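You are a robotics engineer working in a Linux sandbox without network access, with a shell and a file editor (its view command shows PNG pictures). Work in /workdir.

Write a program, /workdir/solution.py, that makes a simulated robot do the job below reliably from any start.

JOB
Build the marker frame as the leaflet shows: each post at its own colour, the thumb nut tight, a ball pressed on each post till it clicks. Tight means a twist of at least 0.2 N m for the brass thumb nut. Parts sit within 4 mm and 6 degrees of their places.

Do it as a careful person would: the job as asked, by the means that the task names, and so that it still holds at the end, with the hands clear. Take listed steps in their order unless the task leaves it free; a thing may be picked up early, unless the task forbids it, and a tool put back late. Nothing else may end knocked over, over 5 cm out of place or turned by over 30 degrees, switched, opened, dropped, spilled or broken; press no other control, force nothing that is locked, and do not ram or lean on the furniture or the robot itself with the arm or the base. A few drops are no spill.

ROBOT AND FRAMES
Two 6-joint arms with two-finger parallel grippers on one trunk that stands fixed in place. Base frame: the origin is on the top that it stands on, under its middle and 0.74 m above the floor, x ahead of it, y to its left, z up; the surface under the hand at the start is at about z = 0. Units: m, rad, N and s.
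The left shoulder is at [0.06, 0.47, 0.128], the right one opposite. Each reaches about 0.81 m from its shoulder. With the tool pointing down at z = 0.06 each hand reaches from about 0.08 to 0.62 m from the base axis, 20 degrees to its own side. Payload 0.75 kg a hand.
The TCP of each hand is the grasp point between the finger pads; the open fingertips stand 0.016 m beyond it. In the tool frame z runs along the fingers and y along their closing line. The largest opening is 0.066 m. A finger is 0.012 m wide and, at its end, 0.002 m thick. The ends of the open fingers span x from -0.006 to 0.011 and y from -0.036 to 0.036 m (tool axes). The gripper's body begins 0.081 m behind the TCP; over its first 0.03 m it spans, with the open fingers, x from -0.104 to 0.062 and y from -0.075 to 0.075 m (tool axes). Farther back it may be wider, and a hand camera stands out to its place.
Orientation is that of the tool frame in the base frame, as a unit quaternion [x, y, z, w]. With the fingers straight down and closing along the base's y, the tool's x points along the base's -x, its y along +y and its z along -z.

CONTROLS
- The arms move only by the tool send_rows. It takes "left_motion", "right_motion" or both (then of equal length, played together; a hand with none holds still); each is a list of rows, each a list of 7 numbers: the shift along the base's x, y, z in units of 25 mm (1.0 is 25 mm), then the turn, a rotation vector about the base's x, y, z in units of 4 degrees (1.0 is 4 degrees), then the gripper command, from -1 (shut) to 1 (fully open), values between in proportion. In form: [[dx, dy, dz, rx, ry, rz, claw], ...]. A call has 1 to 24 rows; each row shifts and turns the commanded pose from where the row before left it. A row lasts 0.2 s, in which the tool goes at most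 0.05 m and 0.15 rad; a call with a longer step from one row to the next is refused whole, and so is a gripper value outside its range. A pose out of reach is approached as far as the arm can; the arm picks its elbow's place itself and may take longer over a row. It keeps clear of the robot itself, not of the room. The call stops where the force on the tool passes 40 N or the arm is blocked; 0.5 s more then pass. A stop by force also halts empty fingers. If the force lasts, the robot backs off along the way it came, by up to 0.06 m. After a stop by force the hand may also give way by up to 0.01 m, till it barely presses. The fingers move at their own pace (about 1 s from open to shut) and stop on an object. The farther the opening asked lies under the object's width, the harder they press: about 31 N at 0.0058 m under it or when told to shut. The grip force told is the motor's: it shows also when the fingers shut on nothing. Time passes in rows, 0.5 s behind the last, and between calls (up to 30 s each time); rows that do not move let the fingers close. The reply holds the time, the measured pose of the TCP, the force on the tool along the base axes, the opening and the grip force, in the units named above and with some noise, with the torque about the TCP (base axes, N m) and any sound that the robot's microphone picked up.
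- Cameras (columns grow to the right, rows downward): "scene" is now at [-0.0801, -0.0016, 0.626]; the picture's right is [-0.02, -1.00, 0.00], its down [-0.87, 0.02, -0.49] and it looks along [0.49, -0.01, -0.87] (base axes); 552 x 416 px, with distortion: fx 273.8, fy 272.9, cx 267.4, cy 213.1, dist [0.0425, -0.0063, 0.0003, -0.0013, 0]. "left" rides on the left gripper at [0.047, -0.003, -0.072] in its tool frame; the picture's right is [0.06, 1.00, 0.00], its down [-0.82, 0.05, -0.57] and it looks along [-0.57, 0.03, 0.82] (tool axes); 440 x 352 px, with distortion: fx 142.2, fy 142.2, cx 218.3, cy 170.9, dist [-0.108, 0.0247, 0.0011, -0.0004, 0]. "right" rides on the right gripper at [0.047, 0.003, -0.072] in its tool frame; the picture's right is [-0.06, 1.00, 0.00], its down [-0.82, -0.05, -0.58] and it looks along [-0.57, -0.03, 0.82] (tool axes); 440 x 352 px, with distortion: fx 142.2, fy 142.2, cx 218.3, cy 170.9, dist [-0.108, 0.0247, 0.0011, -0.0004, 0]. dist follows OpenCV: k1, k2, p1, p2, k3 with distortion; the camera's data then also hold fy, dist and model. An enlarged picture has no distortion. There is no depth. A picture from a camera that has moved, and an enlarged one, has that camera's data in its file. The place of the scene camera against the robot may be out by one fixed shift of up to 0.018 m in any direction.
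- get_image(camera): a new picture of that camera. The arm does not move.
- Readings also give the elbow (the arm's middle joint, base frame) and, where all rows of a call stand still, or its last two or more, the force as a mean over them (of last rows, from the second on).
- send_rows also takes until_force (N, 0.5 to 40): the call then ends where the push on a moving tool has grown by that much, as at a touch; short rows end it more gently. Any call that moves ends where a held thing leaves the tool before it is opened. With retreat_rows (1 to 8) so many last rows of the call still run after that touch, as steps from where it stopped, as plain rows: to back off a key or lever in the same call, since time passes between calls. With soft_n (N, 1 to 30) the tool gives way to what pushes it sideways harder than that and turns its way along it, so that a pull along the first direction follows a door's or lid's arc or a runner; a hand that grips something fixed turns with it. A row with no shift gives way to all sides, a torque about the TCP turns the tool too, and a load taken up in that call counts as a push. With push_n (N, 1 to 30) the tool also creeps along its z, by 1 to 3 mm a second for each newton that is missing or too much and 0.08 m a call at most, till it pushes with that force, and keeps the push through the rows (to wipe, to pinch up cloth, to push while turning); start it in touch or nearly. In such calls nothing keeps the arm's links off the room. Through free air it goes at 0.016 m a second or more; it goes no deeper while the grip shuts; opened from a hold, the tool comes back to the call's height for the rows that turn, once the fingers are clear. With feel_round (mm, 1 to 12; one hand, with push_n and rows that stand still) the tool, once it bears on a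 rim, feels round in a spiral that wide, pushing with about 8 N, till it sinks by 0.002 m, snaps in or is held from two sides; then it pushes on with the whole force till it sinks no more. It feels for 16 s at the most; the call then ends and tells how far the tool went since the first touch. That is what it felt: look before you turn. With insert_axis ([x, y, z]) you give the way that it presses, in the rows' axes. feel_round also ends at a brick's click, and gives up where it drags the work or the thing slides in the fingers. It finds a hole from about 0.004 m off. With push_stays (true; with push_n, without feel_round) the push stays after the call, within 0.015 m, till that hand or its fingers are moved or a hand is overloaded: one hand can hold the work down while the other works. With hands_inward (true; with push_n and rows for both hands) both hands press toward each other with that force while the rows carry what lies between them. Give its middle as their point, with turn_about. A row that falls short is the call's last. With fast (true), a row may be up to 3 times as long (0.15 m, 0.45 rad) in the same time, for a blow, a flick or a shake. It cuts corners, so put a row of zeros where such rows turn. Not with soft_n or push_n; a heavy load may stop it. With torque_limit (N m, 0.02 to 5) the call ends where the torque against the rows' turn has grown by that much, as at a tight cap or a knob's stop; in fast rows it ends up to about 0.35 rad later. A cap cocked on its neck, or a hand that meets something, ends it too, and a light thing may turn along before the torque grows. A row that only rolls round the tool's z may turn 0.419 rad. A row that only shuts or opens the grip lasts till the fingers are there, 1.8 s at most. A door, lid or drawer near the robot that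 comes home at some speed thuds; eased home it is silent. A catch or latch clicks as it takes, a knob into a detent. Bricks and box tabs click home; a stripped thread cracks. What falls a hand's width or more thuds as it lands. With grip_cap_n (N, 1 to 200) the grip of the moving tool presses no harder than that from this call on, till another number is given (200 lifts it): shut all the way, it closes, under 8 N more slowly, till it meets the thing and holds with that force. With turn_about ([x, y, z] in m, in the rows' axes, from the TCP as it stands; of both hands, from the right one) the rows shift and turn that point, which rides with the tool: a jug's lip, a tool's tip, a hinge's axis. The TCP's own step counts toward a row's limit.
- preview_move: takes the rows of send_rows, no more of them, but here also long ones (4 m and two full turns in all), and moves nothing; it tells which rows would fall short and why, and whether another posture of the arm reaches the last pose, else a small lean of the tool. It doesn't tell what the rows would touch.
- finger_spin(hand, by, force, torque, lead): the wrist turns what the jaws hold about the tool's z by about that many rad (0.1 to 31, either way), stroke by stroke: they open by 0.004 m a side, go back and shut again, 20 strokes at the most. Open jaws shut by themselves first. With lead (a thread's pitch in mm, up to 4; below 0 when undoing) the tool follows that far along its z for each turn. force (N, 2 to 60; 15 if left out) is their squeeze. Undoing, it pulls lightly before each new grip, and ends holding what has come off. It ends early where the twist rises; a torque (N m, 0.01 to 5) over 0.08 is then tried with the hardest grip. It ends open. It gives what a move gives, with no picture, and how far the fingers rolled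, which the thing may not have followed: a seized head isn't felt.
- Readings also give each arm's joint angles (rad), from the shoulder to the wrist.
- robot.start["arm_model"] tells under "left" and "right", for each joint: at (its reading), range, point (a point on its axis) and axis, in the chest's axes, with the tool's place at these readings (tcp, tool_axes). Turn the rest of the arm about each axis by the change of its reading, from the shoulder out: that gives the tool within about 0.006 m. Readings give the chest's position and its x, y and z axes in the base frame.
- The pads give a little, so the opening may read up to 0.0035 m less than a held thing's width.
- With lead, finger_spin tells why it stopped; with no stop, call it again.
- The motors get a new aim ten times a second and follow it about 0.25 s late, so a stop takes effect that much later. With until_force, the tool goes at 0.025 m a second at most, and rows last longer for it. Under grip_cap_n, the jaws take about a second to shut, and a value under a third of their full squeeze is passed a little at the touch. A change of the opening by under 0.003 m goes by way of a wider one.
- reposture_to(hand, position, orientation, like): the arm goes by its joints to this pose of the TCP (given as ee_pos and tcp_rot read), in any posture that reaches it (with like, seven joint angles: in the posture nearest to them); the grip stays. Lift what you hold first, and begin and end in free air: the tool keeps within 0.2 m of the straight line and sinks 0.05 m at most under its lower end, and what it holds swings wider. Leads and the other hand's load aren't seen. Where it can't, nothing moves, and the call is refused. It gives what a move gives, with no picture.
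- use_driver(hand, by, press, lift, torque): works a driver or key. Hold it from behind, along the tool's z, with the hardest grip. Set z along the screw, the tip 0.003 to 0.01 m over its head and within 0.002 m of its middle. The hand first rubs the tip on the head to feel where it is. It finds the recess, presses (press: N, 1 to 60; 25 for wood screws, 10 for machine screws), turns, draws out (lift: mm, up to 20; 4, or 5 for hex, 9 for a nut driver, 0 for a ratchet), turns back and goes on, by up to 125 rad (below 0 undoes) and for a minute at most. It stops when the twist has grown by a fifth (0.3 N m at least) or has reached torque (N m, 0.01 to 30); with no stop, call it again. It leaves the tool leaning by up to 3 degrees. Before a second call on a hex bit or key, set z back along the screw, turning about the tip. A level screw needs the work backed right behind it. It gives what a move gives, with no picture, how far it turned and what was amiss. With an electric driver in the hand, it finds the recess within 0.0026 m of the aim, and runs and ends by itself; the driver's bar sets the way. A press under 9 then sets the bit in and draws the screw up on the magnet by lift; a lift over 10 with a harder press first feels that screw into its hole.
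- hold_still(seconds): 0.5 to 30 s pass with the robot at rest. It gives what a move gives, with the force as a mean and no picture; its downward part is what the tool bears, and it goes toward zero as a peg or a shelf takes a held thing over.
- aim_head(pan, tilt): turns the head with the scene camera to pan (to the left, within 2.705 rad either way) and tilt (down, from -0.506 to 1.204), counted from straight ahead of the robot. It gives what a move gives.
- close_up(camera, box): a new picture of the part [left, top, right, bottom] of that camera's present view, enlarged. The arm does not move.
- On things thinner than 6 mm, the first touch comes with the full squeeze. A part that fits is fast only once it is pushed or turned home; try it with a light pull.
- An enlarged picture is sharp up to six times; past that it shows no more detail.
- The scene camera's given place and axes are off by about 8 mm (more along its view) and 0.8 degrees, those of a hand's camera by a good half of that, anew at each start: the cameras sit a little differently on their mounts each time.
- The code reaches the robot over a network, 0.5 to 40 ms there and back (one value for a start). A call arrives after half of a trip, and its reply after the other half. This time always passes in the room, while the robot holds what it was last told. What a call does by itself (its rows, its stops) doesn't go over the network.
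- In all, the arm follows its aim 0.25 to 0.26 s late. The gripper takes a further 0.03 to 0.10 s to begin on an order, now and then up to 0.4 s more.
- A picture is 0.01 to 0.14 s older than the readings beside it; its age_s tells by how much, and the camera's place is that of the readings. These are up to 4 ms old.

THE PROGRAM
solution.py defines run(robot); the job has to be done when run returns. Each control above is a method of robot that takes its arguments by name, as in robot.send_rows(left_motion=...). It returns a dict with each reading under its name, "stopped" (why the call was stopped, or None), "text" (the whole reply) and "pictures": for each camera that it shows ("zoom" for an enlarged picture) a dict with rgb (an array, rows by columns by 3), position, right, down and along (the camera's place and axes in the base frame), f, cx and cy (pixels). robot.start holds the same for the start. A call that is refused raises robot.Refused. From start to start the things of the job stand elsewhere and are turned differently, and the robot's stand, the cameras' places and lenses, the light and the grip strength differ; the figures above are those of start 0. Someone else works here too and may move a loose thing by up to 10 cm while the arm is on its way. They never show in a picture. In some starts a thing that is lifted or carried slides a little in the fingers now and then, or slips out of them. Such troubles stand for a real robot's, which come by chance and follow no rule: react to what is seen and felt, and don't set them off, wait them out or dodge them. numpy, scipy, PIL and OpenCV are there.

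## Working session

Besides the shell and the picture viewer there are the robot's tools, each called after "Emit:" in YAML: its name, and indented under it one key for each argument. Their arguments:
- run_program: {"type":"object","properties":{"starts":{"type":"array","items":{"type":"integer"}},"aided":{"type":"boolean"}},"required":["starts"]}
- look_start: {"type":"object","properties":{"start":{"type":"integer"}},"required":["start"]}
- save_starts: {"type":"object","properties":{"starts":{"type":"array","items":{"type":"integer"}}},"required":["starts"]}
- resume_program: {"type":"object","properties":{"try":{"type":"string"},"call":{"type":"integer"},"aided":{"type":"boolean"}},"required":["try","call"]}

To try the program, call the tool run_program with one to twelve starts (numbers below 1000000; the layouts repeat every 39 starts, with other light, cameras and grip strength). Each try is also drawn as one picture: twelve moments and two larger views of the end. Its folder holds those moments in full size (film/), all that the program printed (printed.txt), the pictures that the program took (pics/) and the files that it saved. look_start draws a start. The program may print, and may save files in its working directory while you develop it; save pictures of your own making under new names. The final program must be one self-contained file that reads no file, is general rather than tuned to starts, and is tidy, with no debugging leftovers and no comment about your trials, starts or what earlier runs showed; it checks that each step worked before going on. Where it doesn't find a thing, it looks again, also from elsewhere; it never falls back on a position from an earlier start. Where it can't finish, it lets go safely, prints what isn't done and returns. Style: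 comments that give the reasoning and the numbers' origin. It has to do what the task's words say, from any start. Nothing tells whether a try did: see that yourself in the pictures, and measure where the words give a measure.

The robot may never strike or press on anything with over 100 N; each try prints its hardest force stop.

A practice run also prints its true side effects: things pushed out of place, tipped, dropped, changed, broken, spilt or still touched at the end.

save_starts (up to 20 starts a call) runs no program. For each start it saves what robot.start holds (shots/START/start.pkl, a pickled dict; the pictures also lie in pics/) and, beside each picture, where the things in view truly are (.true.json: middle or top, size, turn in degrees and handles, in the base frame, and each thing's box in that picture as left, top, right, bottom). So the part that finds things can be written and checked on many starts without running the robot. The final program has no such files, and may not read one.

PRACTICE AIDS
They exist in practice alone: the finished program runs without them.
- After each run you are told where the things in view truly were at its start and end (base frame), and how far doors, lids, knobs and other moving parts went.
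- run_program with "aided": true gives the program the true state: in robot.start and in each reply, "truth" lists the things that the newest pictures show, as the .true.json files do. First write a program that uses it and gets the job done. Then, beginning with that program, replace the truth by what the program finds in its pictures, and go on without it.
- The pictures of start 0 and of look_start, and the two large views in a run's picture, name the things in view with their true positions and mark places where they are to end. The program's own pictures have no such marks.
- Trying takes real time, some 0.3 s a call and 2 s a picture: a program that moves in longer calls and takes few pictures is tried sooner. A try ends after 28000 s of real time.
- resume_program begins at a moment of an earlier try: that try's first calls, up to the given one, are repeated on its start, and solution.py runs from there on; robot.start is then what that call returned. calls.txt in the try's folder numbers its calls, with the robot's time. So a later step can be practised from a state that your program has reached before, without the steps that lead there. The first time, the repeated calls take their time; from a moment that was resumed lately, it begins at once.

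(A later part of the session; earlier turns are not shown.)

```bash
cd /workdir; sed -n 420,505p src/h_job.py; cat src/z_main.py; cat src/d_arm.py
```

```text
        The wrist winds back above the nut, since a fingertip would drag the bar round.
        """
        arm.roll(start)
        proud = np.clip(self.confirm(arm, self.nut), 0, THREAD * MM)
        # A long stroke needs the nut on the wrist's axis, a hard one in the middle of the pads.
        arm.home_in(self.pinch(arm, start, proud) @ pose(-EX * PAD * (torque > SNUG)), 1)
        arm.grip(0)
        if arm.width < 20 * MM:
            raise Setback("the fingers miss the nut")
        arm.lift(-MM)  # the arm creeps on the way that it last went
        stopped = arm.roll(end, pace, torque_limit=torque)
        self.release(arm, GRIPS["nut"].width * MM)
        return "torque" in str(stopped)

    # The course of the job.

    def remaining(self):
        return [step for step in self.steps if step not in self.table.built]

    def undone(self):
        return [step.name for step in self.remaining()] + ["tightening the nut"] * (not self.tight)

    def advance(self, setbacks):
        """Does the next thing that there is to do, after so many setbacks at it."""
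        table = self.table
        for thing in table.loose[:]:  # a nut on the thread cannot be picked up again
            if thing.kind == "nut" and norm(thing.place - table.seated(self.nut, 3 * MM).place) < 5 * MM:
                table.loose.remove(thing)
                table.built.append(self.nut)
        if table.built[-1:] == [self.nut] and not self.tight and setbacks < TRIES / 2:
            return self.tighten()
        step = self.remaining()[0]
        arm = next((arm for arm in self.arms if arm.held), None)
        if arm and (setbacks % 2 == 0 or arm.held.kind != step.kind):
            return self.put_aside(arm)
        if not arm:
            if setbacks % 3 == 2:  # the head may be mistaken, so the hands look for themselves
                table.loose = [thing for thing in table.loose if thing.kind != step.kind]
            move = self.plan(step)
            self.take(move)
            if move.rest is not None:
                return self.set_down(move.arm, move.rest)
            arm = move.arm
        cost, _ = placement(arm, arm.held, table.seated(step).frame, table.relief())
        if cost + awkwardness(arm.held) == np.inf:
            return self.put_aside(arm)
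        return self.seat(arm, step)

    def build(self):
        setbacks = collections.Counter()
        for _ in range(120):  # a smooth run takes about 20 rounds
            stage = self.calibrated, len(self.table.built), self.tight
            try:
                self.park()
                if not self.calibrated:
                    self.calibrate()
                    continue
                self.survey()
                if not self.remaining():
                    return
                self.advance(setbacks[stage])
            except self.troubles as why:
                print(f"Setback: {why}")
                setbacks[stage] += 1
                if setbacks[stage] >= TRIES:
                    return

    def wind_up(self):
        """Sets down what a hand still holds, clears the hands and reports."""
        for _ in range(3):
            try:
                for arm in self.arms:
                    if arm.held:
                        self.put_aside(arm)
                self.park()
                break
            except self.troubles as why:
                print(f"Setback: {why}")
        print("Not done: " + "; ".join(self.undone()) if self.undone() else "The marker frame is built.")


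def run(robot):
    job = Job(robot)
    try:
        job.build()
    finally:
        job.wind_up()
# ------------------------------------------------------------------- the arms

WIDE = 66 * MM
ROW_UNITS = np.array([25 * MM] * 3 + [4 * DEG] * 3)
CRANK = np.arctan2(0.06, 0.3)  # the elbow lies 0.06 m ahead of the 0.3 m upper arm's line
# Friction gives each joint a dead band. These are its half widths, measured by
# stepping to and fro, in rad; the shoulder's is per metre of reach.
DEAD_BAND = np.array([1.6, 23, 3.8, 1.4, 1.7, 1.6]) * 1e-3


class Setback(Exception):
    """A step did not go as planned, and the table has to be looked at anew."""


class Unclear(Setback):
    """It is not known how a part sits in the fingers."""


def close_up(robot, camera, view, points, gains):
    """An enlarged picture that frames the points, as the camera's plain view has them."""
    pixels = np.clip(view.project(points), 0, view.size)
    low, high = pixels.min(0), pixels.max(0)
    size = view.size * np.clip(np.max((high - low) / view.size), 1 / 6, 1)
    corner = np.clip((low + high - size) / 2, 0, view.size - size)
    box = [int(round(edge)) for edge in (*corner, *(corner + size))]
    return View(robot.close_up(camera=camera, box=box)["pictures"]["zoom"], gains)


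class Arm:
    """One arm. Poses are true ones: the read joints plus their calibrated offsets."""

    def __init__(self, robot, side):
        self.robot, self.side = robot, side
        model, chest = robot.start["arm_model"][side], np.array(robot.start["chest position"])
        chain = np.array([*model["point"][1::2], model["tcp"]]) + chest
        self.shoulder = chain[0]
        self.upper, self.fore, self.hand = norm(np.diff(chain, axis=0))
        self.limits = np.delete(model["range"], 2, axis=0).T + [[0.02], [-0.02]]  # lows, highs
        tool = pose(chain[-1], Rotation.from_matrix(np.transpose(model["tool_axes"])).as_matrix())
        self.joints = self.aim = self.inverse(tool)  # as read, and as ordered
        self.offsets = np.zeros(6)
        self.camera = View(robot.start["pictures"][side])
        self.mount = self.told_mount = inv(tool) @ self.camera.frame
        self.gains = 1.0
        self.jaws = self.width = min(robot.start[side + "_gripper_width"], WIDE)  # ordered, and read
        self.held = None  # a thing in the tool's frame
        self.heard, self.upthrust = "", 0.0

    def forward(self, joints):
        waist = rot(EZ * joints[0])
        upper = waist @ rot(EY * (joints[1] + CRANK))
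        fore = waist @ rot(EY * (joints[1] + joints[2]))
        turn = fore @ rot(EZ * joints[3]) @ rot(EY * joints[4]) @ rot(EZ * joints[5])
        links = self.upper * upper + self.fore * fore + self.hand * turn
        return pose(self.shoulder + links[:, 2], turn)

    def inverse(self, tool, least_bend=0.2):
        """Joint angles with the elbow up; out of reach, the arm comes out nearly straight."""
        wrist = tool[:3, 3] - self.hand * tool[:3, 2] - self.shoulder
        bend = np.arccos(np.clip((wrist @ wrist - self.upper ** 2 - self.fore ** 2)
                                 / (2 * self.upper * self.fore), -1, np.cos(least_bend)))
        upper = np.arctan2(norm(wrist[:2]), wrist[2]) - np.arctan2(
            self.fore * np.sin(bend), self.upper + self.fore * np.cos(bend))
        waist = np.arctan2(wrist[1], wrist[0])
        rest = (rot(EZ * waist) @ rot(EY * (upper + bend))).T @ tool[:3, :3]
        return np.array([waist, upper - CRANK, bend + CRANK, np.arctan2(rest[1, 2], rest[0, 2]),
                         tilt(rest), np.arctan2(rest[2, 1], -rest[2, 0])])

    @property
    def tool(self):
        return self.forward(self.joints + self.offsets)

    @property
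    def load(self):
        return self.held.at(self.tool @ self.held.frame)

    def band(self, joints):
        reach = norm((self.forward(joints)[:3, 3] - self.shoulder)[:2])
        return DEAD_BAND * [1, min(reach, 0.55), 1, 1, 1, 1]

    def read(self, reply):
        """Takes in a reply's readings. Returns why its call ended early, if it did."""
        turn = Rotation.from_quat(reply[self.side + "_tcp_rot"]).as_matrix()
        self.joints = self.inverse(pose(reply[self.side + "_ee_pos"], turn), least_bend=0)
        stopped = next((reply[key] for key in reply if "out of reach" in key), reply["stopped"])
        if stopped:
            self.aim = self.joints
        self.width = reply[self.side + "_gripper_width"]
        self.upthrust = reply[self.side + "_ft_force"][2]
        self.heard += "".join(row for row in reply["text"].splitlines() if row.startswith("heard"))
        if self.held and self.width < 0.5 * GRIPS[self.held.kind].width * MM:
            kind, self.held = self.held.kind, None
            raise Setback(f"the fingers have lost the {kind}")
        return stopped

    def rebase(self, share=1.0, scatter=0.0):
        """Puts a miss that friction does not explain down to sag, so the next move makes it up."""
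        lead, band = self.aim - self.joints, self.band(self.joints) + scatter
        self.aim = self.aim - share * (lead - np.clip(lead, -band, band))

    def send(self, steps, **options):
        """Sends steps of the tool, a row each. Returns why they were stopped, if they were."""
        rows = [[*map(float, step / ROW_UNITS), float(2 * self.jaws / WIDE - 1)] for step in steps]
        try:
            return self.read(self.robot.send_rows(**{self.side + "_motion": rows}, **options))
        except self.robot.Refused as why:
            self.aim = self.joints
            raise Setback(f"a move of the {self.side} arm was refused: {why}") from why

    def follow(self, path):
        """Plays joint angles, a row each, leading every joint by its dead band.

        A long way is taken in legs, so that the sag is made up as it changes.
        """
        last, lead = self.joints, np.zeros(6)
        for number, leg in enumerate(np.array_split(path - self.offsets, len(path) // 17 + 1)):
            if number:
                self.rebase()
                leg = [last, *leg]
            tools = [self.forward(self.aim)]
            for joints in leg:
                lead = np.clip(lead + (joints - last) / 1e-3, -1, 1)
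                last, self.aim = joints, np.clip(joints + lead * self.band(joints), *self.limits)
                tools.append(self.forward(self.aim))
            if stopped := self.send([gap(a, b) for a, b in zip(tools, tools[1:])]):
                raise Setback(f"the {self.side} arm was stopped: {stopped}")

    def line(self, start, goal, pace):
        """Joint angles along a straight line, `pace` mm or 5 degrees apart."""
        step = gap(start, goal)
        count = int(max(norm(step[:3]) / (pace * MM), norm(step[3:]) / (5 * DEG))) + 1
        return np.array([self.inverse(nudged(start, step * (i + 1) / count)) for i in range(count)])

    def glide(self, goal, pace=12):
        self.follow(self.line(self.tool, goal, pace))

    def lift(self, height):
        self.glide(shifted(self.tool, EZ * height), pace=6)

    def home_in(self, goal, within, pace=8):
        """Goes straight to a pose in free air, corrects till it is `within` so many mm,
        and returns by how many it still misses. Height counts half.

        Every move lands about 0.5 mm off at random, so only part of a miss is made up.
        """
        for _ in range(6):
            self.glide(goal, pace)
            miss = norm(gap(self.tool, goal)[:3] * [1, 1, 0.5]) / MM
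            if self.upthrust > 14:  # twice what friction reads as: the hand bears on something
                self.glide(self.tool)
                break
            self.rebase(0.6)
            if miss < within:
                break
        return miss

    def press(self, force, **options):
        """Pushes down for 2 s, then lets the arm's springs relax, or it would drop on opening."""
        still = [np.zeros(6)] * 10
        self.send(still, push_n=force, insert_axis=[0, 0, -1], **options)
        self.send(still, push_n=1, insert_axis=[0, 0, -1])
        self.rebase()

    def roll(self, to, pace=0.4, **options):
        """Turns the last joint alone to an angle, `pace` rad a row at most."""
        angle = to - self.joints[5]
        count = int(abs(angle) / pace) + 1
        step = np.r_[0, 0, 0, self.forward(self.aim)[:3, 2] * angle / count]
        self.aim = self.aim + np.r_[np.zeros(5), angle]
        return self.send([step] * count, **options)

    def grip(self, opening):
        self.jaws = min(opening, WIDE)
        self.send([np.zeros(6)])

    def look(self, *sights):
        """A picture for each set of points, enlarged to frame them."""
        self.read(self.robot.hold_still(seconds=0.5))  # the joints creep just after a move
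        self.rebase(scatter=2e-3)
        self.camera.frame = self.tool @ self.mount
        views = [close_up(self.robot, self.side, self.camera, points, self.gains) for points in sights]
        for view in views:
            view.frame, view.riders = self.camera.frame, [fingers(self.width).at(inv(self.mount))]
        return views
```

```bash
cd /workdir; cat dev/sk.py; python3 dev/sk.py runs/036_* | tail -60; ls runs/036_start125 | head -20; cat runs/036_start125/printed.txt | tail -30
```

```text
import re,glob,sys
for f in sum([sorted(glob.glob(f'/workdir/runs/{r}_*/log.txt')) for r in sys.argv[1:]],[]):
    ev=[];sk=None
    for l in open(f):
        m=re.search(r' skew (-?[\d.]+)$',l)
        if m: sk=m[1]
        m=re.search(r'judge nut.*\[([^\]]*)\] o',l)
        if m: ev.append('(%s z%s)'%(sk,m[1].replace('-',' -').split()[2]))
        m=re.search(r"torque_limit': ([\d.]+)} F \[(.*?)\] T \[(.*?)\] w ([\d.]+) \[(?:.*?row (\d+))?",l)
        if m: ev.append('%s:%s'%(m[1][1:],'r'+m[5] if m[5] else '-')+('' if m[1]=='0.12' else '/'+m[3].split()[-1]))
    k=next((i for i,e in enumerate(ev) if e.startswith('.12:r')),None)
    if k: print(f[14:-8].replace('_start','_'),ev[1][:5],' '.join(ev[k-1:])[:170])
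calls.txt
film
film.png
log.txt
o001_survey.jpg
o002_sight_plate.jpg
o003_sight_plate.jpg
o004_sight_plate.jpg
o005_sight_plate.jpg
o006_find_mount.jpg
o007_sight_plate.jpg
o008_sight_plate.jpg
o009_sight_plate.jpg
o010_sight_plate.jpg
o011_find_mount.jpg
o012_survey.jpg
o013_take.jpg
o013_take.pkl
o014_survey.jpg
o015_take.jpg
Setback: the level is not where it was seen
Setback: the fingers have lost the nut
The marker frame is built.
```

```bash
cd /workdir; python3 dev/sk.py 036 035 034
```

```text
036_117 (0.3  (0.5 z0.5) .12:r14 (0.4 z0.3) .35:-/0.46 (0.4 z0.2) .22:r6/-0.01 (0.4 z-0.)
036_118 (-0.1 (0.0 z-0.7) .12:r3 (-0.1 z-0.5) .35:-/0.18 (-0.1 z-0.6) .22:r3/-0.07 (-0.2 z-0.2)
036_121 (0.5  (0.5 z-0.3) .12:r8 (0.3 z0.6) .35:-/0.14 (0.2 z0.2) .22:r11/-0.09 (0.2 z-0.4)
036_122 (-0.0 (-0.0 z-0.5) .12:r3 (0.0 z-0.2) .35:-/0.44 (0.1 z0.1) .22:r6/-0.05 (0.1 z0.2)
036_123 (0.2  (0.3 z0.7) .12:r5 (0.2 z0.6) .35:-/0.42 (0.2 z0.7) .22:r6/-0.09 (0.3 z0.4)
036_124 (-0.0 (-0.1 z-0.3) .12:r5 (-0.1 z0.2) .35:r2/-0.09 (-0.1 z-0.5)
036_125 (-0.5 (-0.5 z0.4) .12:r14 (-0.4 z0.4) .35:-/0.33 (3.9 z0.2) .22:r3/-0.14 (4.0 z0.3)
036_126 (-0.1 (-0.2 z-0.1) .12:r3 (-0.2 z0.1) .35:-/0.01 (-0.2 z0.3) .22:r11/-0.05 (-0.2 z0.5)
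036_127 (-0.1 (0.1 z-0.5) .12:r3 (-0.0 z0.2) .35:r2/-0.14 (-0.0 z-0.8)
036_128 (0.5  (0.2 z0.) .12:r14 (0.1 z0.6) .35:-/0.21 (0.1 z-0.4) .22:r3/-0.12 (0.0 z-0.3)
036_130 (-0.0 (0.0 z-0.9) .12:r6 (-0.0 z-0.4) .35:-/0.19 (-0.0 z-0.1) .22:r3/-0.06 (-0.0 z-0.3)
036_132 (0.4  (0.3 z0.4) .12:r6 (0.4 z-0.4) .35:-/0.05 (0.4 z-0.1) .22:r15/-0.05 (0.4 z-0.8)
035_111 (-0.1 (0.0 z-1.3) .12:r3 (0.1 z-0.2) .35:-/0.3 (0.1 z-0.4) .22:r3/-0.22 (0.1 z-0.3)
035_112 (-0.4 (-0.2 z-0.7) .12:r3 (-0.2 z-0.7) .35:r2/-0.1 (-0.2 z-0.6)
035_113 (0.1  (0.0 z0.2) .12:r3 (0.1 z-0.3) .35:-/0.38 (0.1 z0.2) .22:r6/-0.04 (0.2 z-0.5)
035_114 (0.5  (0.4 z0.) .12:r3 (0.6 z-0.6) .35:r2/-0.01 (0.6 z-0.9)
035_116 (0.0  (0.1 z0.3) .12:r14 (0.1 z-0.8) .35:-/0.34 (0.2 z-0.6) .22:r6/0.01 (0.1 z-0.7)
035_131 (0.1  (-0.1 z-0.1) .12:r3 (0.0 z-0.1) .35:-/0.16 (0.0 z-0.) .22:r10/-0.06 (0.0 z-0.)
035_136 (-0.5 (-0.4 z0.7) .12:r5 (-0.6 z0.7) .35:-/0.25 (-0.6 z0.3) .22:r8/-0.04 (-0.6 z0.)
035_147 (-0.4 (-0.4 z0.2) .12:r14 (-0.3 z0.5) .35:-/0.2 (-0.3 z0.3) .22:r3/-0.04 (-0.3 z0.)
034_100 (-0.2 (-0.4 z0.1) .12:r4 (-0.4 z-0.2) .35:-/0.26 (-0.5 z-0.4) .22:r7/-0.06 (-0.4 z0.3)
034_101 (0.3  (0.2 z-0.2) .12:r3 (0.3 z-0.6) .35:-/0.13 (0.3 z-0.4) .22:r10/-0.06 (0.3 z-0.5)
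034_102 (0.8  (0.6 z-0.3) .12:r3 (0.6 z-0.2) .35:-/0.12 (0.6 z-0.6) .22:-/0.17 (0.6 z-0.5) .12:r2 (0.7 z-0.2) .35:-/0.16 (0.7 z-0.3) .22:r4/-0.07 (0.6 z-0.3)
034_103 (0.4  (0.5 z-0.4) .12:r3 (0.3 z-0.2) .35:-/0.12 (0.3 z-0.7) .22:r10/-0.13 (0.3 z-0.1)
034_104 (-0.1 (-0.1 z-0.3) .12:r3 (-0.1 z0.3) .35:-/0.12 (-0.0 z-0.) .22:r3/-0.2 (-0.0 z-0.1)
034_106 (-0.2 (-0.4 z-0.2) .12:r3 (-0.4 z-0.4) .35:-/0.22 (-0.4 z-0.2) .22:r8/-0.06 (-0.4 z-0.2)
034_107 (-0.0 (0.0 z-0.1) .12:r6 (-0.1 z0.) .35:-/0.16 (-0.0 z0.1) .22:r4/-0.08 (-0.0 z0.1)
034_108 (-0.7 (-0.7 z-0.3) .12:r3 (-0.6 z-0.1) .35:r2/-0.11 (-0.7 z-0.6)
034_109 (0.1  (0.1 z-0.4) .12:r4 (0.2 z0.2) .35:-/0.23 (0.1 z-0.4) .22:r6/-0.04 (0.2 z-0.1)
034_110 (0.1  (-0.0 z0.7) .12:r3 (0.1 z0.3) .35:-/0.41 (0.1 z0.1) .22:r6/-0.02 (0.1 z0.4)
034_111 (-0.2 (0.0 z-1.1) .12:r3 (-0.1 z-0.5) .35:-/0.21 (-0.0 z-0.7) .22:r9/-0.16 (-0.0 z-0.6)
```

```bash
cd /workdir; grep -n "torque_limit" runs/036_start125/log.txt | cut -c1-330; ls runs/036_start125 | grep -v "^o0\|^o1\|^o2" | head -60
```

```text
267: 839 #760  {'torque_limit': 0.12} F [6.2, 12.2, 3.8] T [-0.21, 0.22, 0.03] w 0.0248 []
279: 884 #796  {'torque_limit': 0.12} F [6.1, -12.5, 6.6] T [0.24, -0.1, 0.03] w 0.0241 []
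284: 899 #808  {'torque_limit': 0.12} F [3.3, -6.6, 7.7] T [0.27, 0.07, 0.05] w 0.0248 []
289: 914 #819  {'torque_limit': 0.12} F [3.5, -7.2, 6.7] T [0.27, -0.07, 0.03] w 0.0248 []
294: 927 #829  {'torque_limit': 0.12} F [4.5, -8.8, 7.5] T [0.29, 0.05, 0.0] w 0.0241 []
299: 942 #840  {'torque_limit': 0.12} F [4.7, -10.6, 6.0] T [0.2, 0.02, 0.03] w 0.0241 []
304: 960 #855  {'torque_limit': 0.12} F [3.9, -7.3, 5.3] T [0.2, 0.02, 0.04] w 0.0248 []
309: 974 #866  {'torque_limit': 0.12} F [-2.6, 7.7, -1.3] T [-0.53, -0.18, -0.08] w 0.0241 ['stopped in row 14 (left hand): the torque grew by the amount asked; the commanded pose is now the measured one']
314: 988 #881  {'torque_limit': 0.35} F [-3.7, 6.9, -0.7] T [-0.19, -0.23, 0.33] w 0.0252 []
319: 999 #893  {'torque_limit': 0.22} F [-2.3, 4.2, -0.2] T [-0.14, -0.25, -0.14] w 0.0241 ['stopped in row 3 (left hand): the torque grew by the amount asked; the commanded pose is now the measured one']
calls.txt
film
film.png
log.txt
pics
printed.txt
s0112.pkl
s0135.pkl
s0192.pkl
s0241.pkl
s0296.pkl
s0351.pkl
s0406.pkl
s0464.pkl
s0520.pkl
s0573.pkl
s0627.pkl
s0689.pkl
s0720.pkl
s0781.pkl
s0913.pkl
s0970.pkl
s1023.pkl
s1077.pkl
solution.py
```

```bash
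cd /workdir; sed -n 296,330p runs/036_start125/log.txt | cut -c1-260; sed -n 860,900p runs/036_start125/calls.txt | cut -c1-200
```

```text
 934 #835  measure_skew bar[276  22  83] t0 sup 0.90 n 57 [-0.  -0.1  0.1  0.  -0.  -0. ] o150
 934 #835  skew -0.5
 934 #835  judge nut[276  22  98] t1 sup 0.87 n 110 [ 0.2 -0.1  2.4  0.5 -0.1  0. ] o151
 942 #840  {'torque_limit': 0.12} F [4.7, -10.6, 6.0] T [0.2, 0.02, 0.03] w 0.0241 []
 949 #846  sight_seat plate[276  22  -1] t0 sup 0.85 n 574 [-0.1 -0.4 -0.1 -0.1 -0.   0. ] o152
 949 #846  measure_skew bar[276  22  83] t0 sup 0.90 n 57 [-0.  -0.1  0.1  0.   0.  -0. ] o153
 949 #846  skew -0.5
 949 #846  judge nut[276  22  97] t0 sup 0.87 n 109 [ 0.2 -0.2  1.6  0.1  0.   0. ] o154
 960 #855  {'torque_limit': 0.12} F [3.9, -7.3, 5.3] T [0.2, 0.02, 0.04] w 0.0248 []
 967 #861  sight_seat plate[276  22  -1] t0 sup 0.85 n 566 [ 0.1  0.4  0.   0.1  0.  -0. ] o155
 967 #861  measure_skew bar[276  22  83] t0 sup 0.92 n 55 [-0.1 -0.1  0.1  0.   0.  -0. ] o156
 967 #861  skew -0.5
 967 #861  judge nut[276  22  96] t0 sup 0.89 n 112 [0.1 0.  0.4 0.2 0.3 0. ] o157
 974 #866  {'torque_limit': 0.12} F [-2.6, 7.7, -1.3] T [-0.53, -0.18, -0.08] w 0.0241 ['stopped in row 14 (left hand): the torque grew by the amount asked; the commanded pose is now the measured one']
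 980 #872  sight_seat plate[276  22  -1] t0 sup 0.79 n 570 [-0.2 -0.5 -0.2 -0.1  0.   0.1] o158
 980 #872  measure_skew bar[276  21  83] t0 sup 0.97 n 76 [-0.1 -0.4 -0.1  0.1  0.1  0. ] o159
 980 #872  skew -0.4
 980 #872  judge nut[275  22  95] t0 sup 0.93 n 112 [-0.1 -0.   0.4  0.3  0.6  0. ] o160
 988 #881  {'torque_limit': 0.35} F [-3.7, 6.9, -0.7] T [-0.19, -0.23, 0.33] w 0.0252 []
 993 #887  sight_seat plate[276  22  -1] t0 sup 0.73 n 454 [0.3 0.4 0.  0.  0.  0.1] o161
 993 #887  measure_skew bar[276  22  83] t0 sup 0.92 n 60 [-0.1 -0.5 -0.   0.1  0.   4.3] o162
 993 #887  skew 3.9
 993 #887  judge nut[276  22  95] t1 sup 0.91 n 108 [-0.1  0.2  0.2  0.1 -0.4 -0. ] o163
 999 #893  {'torque_limit': 0.22} F [-2.3, 4.2, -0.2] T [-0.14, -0.25, -0.14] w 0.0241 ['stopped in row 3 (left hand): the torque grew by the amount asked; the commanded pose is now the measured one']
1002 #898  sight_seat plate[276  22  -1] t0 sup 0.78 n 504 [-0.1 -0.2  0.2  0.1  0.  -0.1] o164
1002 #898  measure_skew bar[276  21  83] t0 sup 0.88 n 79 [-0.1  0.   0.   0.   0.1  0.1] o165
1002 #898  skew 4.0
1002 #898  judge nut[276  22  96] t0 sup 0.88 n 105 [-0.2  0.4  0.3 -0.2 -0.1 -0. ] o166
1013 #913  survey plate[277  22   0] t0 tray[ 277 -227    0] t0 rack[233 276   0] t0 red[284 334   4] t0 yellow[195 342   4] t1 ball[ 211 -273   27] t0 ball[ 276 -249   27] t1
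1013 #913  o167
1013 #913  PLAN red post at (96, 0) mm on the bar left cost 1.6 red[284 334   4] t0 lean 22 
1026 #918  take red[287 333   4] t1 sup 0.90 n 60 [ 2.6 -0.5  0.5 -0.5 -0.1  0. ] o168
1032 #925  take red[286 333   5] t1 sup 0.91 n 139 [-0.2 -0.3  0.2 -0.3  0.1 -0. ] o169
1032 #925  same sup 0.94 n 78
1038 #931  same sup 0.82 n 77
860 966.7 s close_up
861 966.7 s close_up
862 968.4 s send_rows
863 969.1 s send_rows
864 970.2 s send_rows
865 971.0 s send_rows
866 974.4 s send_rows
867 975.3 s send_rows
868 976.9 s send_rows
869 978.6 s send_rows
870 979.6 s hold_still
871 979.7 s close_up
872 979.7 s close_up
873 981.6 s send_rows
874 982.4 s send_rows
875 983.2 s send_rows
876 984.0 s send_rows
877 984.7 s send_rows
878 985.5 s send_rows
879 986.6 s send_rows
880 987.4 s send_rows
881 988.3 s send_rows
882 989.4 s send_rows
883 991.0 s send_rows
884 991.9 s send_rows
885 993.0 s hold_still
886 993.0 s close_up
887 993.0 s close_up
888 994.5 s send_rows
889 995.2 s send_rows
890 996.0 s send_rows
891 996.9 s send_rows
892 997.6 s send_rows
893 998.8 s send_rows
894 999.8 s send_rows
895 1001.3 s send_rows
896 1002.3 s hold_still
897 1002.4 s close_up
898 1002.4 s close_up
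899 1006.1 s send_rows
900 1009.5 s send_rows
```

```bash
cd /workdir; cat src/b_models.py; sed -n '/^class Table/,$p' src/g_survey.py
```

```text
# ------------------------------------------------------------------ the parts
# Sizes in mm, measured by fitting these same models to close-ups. Each part's
# z is up in the finished frame. The plate's x points away from its arrow.

PLATE_TOP, SOCKET_DEPTH, HEAD_TOP, BOSS_HEIGHT, BAR_THICKNESS, STUD_TOP = 14, 18, 84, 10, 12, 109
PLATE_SOCKETS = [("red", (-75, 48)), ("blue", (0, 48)), ("yellow", (75, -48)),
                 ("blue", (-75, -48)), (None, (75, 48)), (None, (0, -48))]
BAR_SOCKETS = [("yellow", (-58.2, 0)), ("red", (95.8, 0))]
RING_AT = (62, 0)
THREAD = 6  # the nut slides down the stud's tip to this height over the bar; the pitch is 1 mm
POST_LENGTHS = {"yellow": 45, "blue": 65, "red": 85}  # up to the shoulder under the pin
PIN_LENGTH, BALL_RADIUS, STEM_END = 7, 12.5, 17.5

# "varied" is bright metal or a through hole: it may look lighter or darker than what is around.
SOLIDS = {
    "plate": [
        box("dark", (-95, 95), (-68, 68), (3.9, 13)),  # on feet; its edges are rounded
        *(Cylinder("light", 10.37, 13, PLATE_TOP + SOCKET_DEPTH, at, "cap")
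          for _, at in PLATE_SOCKETS),
        *(Cylinder(paint, 17.5, 13, 14.35, at, "cap") for paint, at in PLATE_SOCKETS if paint),
        slab("light", [(-82.65, 0), (-39.8, -20.35), (-39.8, 20.35)], 13, 14.6, "cap"),
        Cylinder("light", 15.5, 13, 18.7, RING_AT, "cap"),
        box("light", (-10, 10), (-10, 10), (13, 78), None),
        box("light", (-21.75, 35.9), (-11.9, 11.9), (77, HEAD_TOP - 0.25), "cap"),
        box("light", (-5, 5), (-5, 5), (HEAD_TOP, HEAD_TOP + BOSS_HEIGHT), None),
        Cylinder("light", 3, HEAD_TOP, STUD_TOP, traced=None)],
    "bar": [
        box("dark", (-71, 108.4), (-11.9, 11.9), (0, BAR_THICKNESS)),
        box("varied", (-5.75, 5.75), (-5.75, 5.75), (6, BAR_THICKNESS + 0.05), "cap"),
        *(Cylinder(paint, 10.3, BAR_THICKNESS, BAR_THICKNESS + SOCKET_DEPTH, at)
          for paint, at in BAR_SOCKETS)],
    "level": [Cylinder("green", 11.9, 0.5, 17.5), Cylinder("light", 3, 17, 18.1, traced="cap")],
    "nut": [Cylinder("brass", 13, 4, 14, bore=3.4), Cylinder("varied", 7.9, 0, 4, traced="wall", bore=3.4)],
    "ball": [Sphere("grey", BALL_RADIUS), Cylinder("black", 7, -STEM_END, -10.4)],
    **{paint: [Cylinder(paint, 5, 0, length),
               Cylinder("varied", 2.5, length, length + PIN_LENGTH)]
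       for paint, length in POST_LENGTHS.items()},
}


def part(kind, frame):
    return Thing(kind, SOLIDS[kind], frame)


def fingers(opening):
    """Both fingers in the tool's frame: a tapering tip on a thick shank."""
    solids, half = [], opening / 2 / MM
    for side in (1, -1):
        def section(x, y, z):
            return [(x[i], side * (half + y[j]), z) for i, j in ((0, 0), (1, 0), (1, 1), (0, 1))]
        waist = section((-13.35, 14.46), (3.17, 16.46), -16)
        solids += [Prism("dark", section((-1.72, 8.32), (-0.08, 1.5), 16), waist),
                   Prism("dark", waist, section((-26, 26), (3.17, 22), -50), None)]
    return Thing("fingers", solids, pose())


def robot_body(shoulders):
    """The head's mast, which leans back, and the arms' bases."""
    square = np.array([(26, 26, 80), (-26, 26, 80), (-26, -26, 80), (26, -26, 80)])
    mast = [Cylinder("light", 52, 0, 30), box("dark", (-36, 36), (-36, 36), (30, 80)),
            Prism("dark", square, square + (-90, 0, 320))]
    base = [Cylinder("dark", 112, 0, 20), Cylinder("dark", 65, 20, 150)]
    return [Thing("mast", mast, pose()),
            *(Thing("base", base, pose(shoulder * [1, 1, 0])) for shoulder in shoulders)]


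# The tilts, in degrees, at which a loose part can rest. A ball stays put at any
# tilt from where its stem touches the table.
RESTS = {"level": (0, 90, 180), "nut": (0, 90, 180), "ball": (0, 72, 100, 125, 150, 180),
         "bar": (0,), **{paint: (0, 90) for paint in POST_LENGTHS}}
RACK_TOP, RACK_HOLES, TRAY_TOP = 18, 14, 10

# A part's width across the jaws and the spots in its frame at which it may be
# pinched (mm), and the hand's lean that gives the camera the best sight of it.
Grip = collections.namedtuple("Grip", "width spots lean")
GRIPS = {"level": Grip(24, [(0, 0, 14), (0, 0, 9)], 10),
         "ball": Grip(25, [(0, 0, 0)], 20),
         "nut": Grip(26, [(0, 0, 9), (0, 0, 6)], 0),
         "bar": Grip(24, [(x, 0, 8) for x in (19, 44, -6, 66, -28)], 5),  # it balances at 19
         **{paint: Grip(10, [(0, 0, 32)], 10) for paint in POST_LENGTHS}}

Step = collections.namedtuple("Step", "name kind seat depth")


def leaflet():
    """The steps in the leaflet's order: the part, its seat on the plate, and how deep it goes in."""
    def step(name, kind, at, height, depth):
        return Step(name, kind, np.array([*at, height]) * MM, depth * MM)

    def posts_and_balls(where, sockets, floor):
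        names = [f"{paint} post at ({x:.0f}, {y:.0f}) mm on the {where}" for paint, (x, y) in sockets]
        for name, (paint, at) in zip(names, sockets):
            yield step(name, paint, at, floor, SOCKET_DEPTH)
        for name, (paint, at) in zip(names, sockets):
            yield step("ball on the " + name, "ball", at,
                       floor + POST_LENGTHS[paint] + STEM_END, PIN_LENGTH)

    bar_top = HEAD_TOP + BAR_THICKNESS
    return [step("bubble level", "level", RING_AT, PLATE_TOP, 4.7),
            *posts_and_balls("plate", PLATE_SOCKETS[:4], PLATE_TOP),
            step("cross bar", "bar", (0, 0), HEAD_TOP, STUD_TOP - HEAD_TOP),
            step("thumb nut", "nut", (0, 0), bar_top, STUD_TOP - bar_top),
            *posts_and_balls("bar", BAR_SOCKETS[::-1], bar_top)]


class Table:
    """All that is known of the things on the table."""

    def __init__(self, body):
        self.body, self.plate, self.built, self.skew = body, None, [], 0.0
        self.boards, self.loose = [], []
        self.clutter = np.zeros(Relief.SHAPE, np.float32)

    def seat(self, step):
        """A part's pose on the plate. The bar has some play, and takes along all that is on it."""
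        return pose(turn=rot(EZ * self.skew * (step.seat[2] >= HEAD_TOP * MM))) @ pose(step.seat)

    def site(self, but=None):
        """The plate with all that is built on it, as one thing."""
        added = [Placed(solid, self.seat(step))
                 for step in self.built if step is not but for solid in SOLIDS[step.kind]]
        return Thing("plate", SOLIDS["plate"] + added, self.plate)

    def seated(self, step, proud=0.0):
        return part(step.kind, self.plate @ self.seat(step) @ pose(EZ * proud))

    def take_back(self, step):
        self.built = [other for other in self.built if other is not step]
        self.skew *= step.kind != "bar"

    def things(self, but=None):
        site = [] if self.plate is None else [self.site()]
        return [thing for thing in site + self.boards + self.loose + self.body if thing is not but]

    def relief(self, but=None):
        return Relief(self.things(but), self.clutter)

    def update(self, view):
        """Takes in the head's view: checks what was known, and finds what was not."""
        survey, doubt = Survey(view), doubts(3, 0.5, 0.2, 2)
        fit = Fit([view], self.site().at(flat(self.plate)), doubt)
        site = fit.thing if fit.support > 0.5 else survey.by_marks(fit.thing, [], 42, doubt)
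        if not site:
            raise Setback("the plate is not to be seen")
        self.plate, self.boards = flat(site.frame), list(survey.boards())
        self.loose = [thing for thing in self.loose if convincing(
            view, locate([view], [thing], 4, 2, doubts(1.5, 1, 2, 2), self.things(but=thing)))]
        self.discover(survey)
        self.clutter = survey.clutter(self.things())

    def discover(self, survey):
        for height in (0, HEAD_TOP * MM):  # the bar may have been left on top of the plate
            if not any(known.kind == "bar" for known in self.loose + self.built):
                bar = survey.by_marks(part("bar", pose()), self.things(), 24, doubts(4, 8, 6, 3), height)
                self.loose += [bar] if bar else []
        deck = Thing("deck", SOLIDS["plate"][:1], self.plate)
        self.loose += survey.parts(self.things(), [deck, *self.boards])
```

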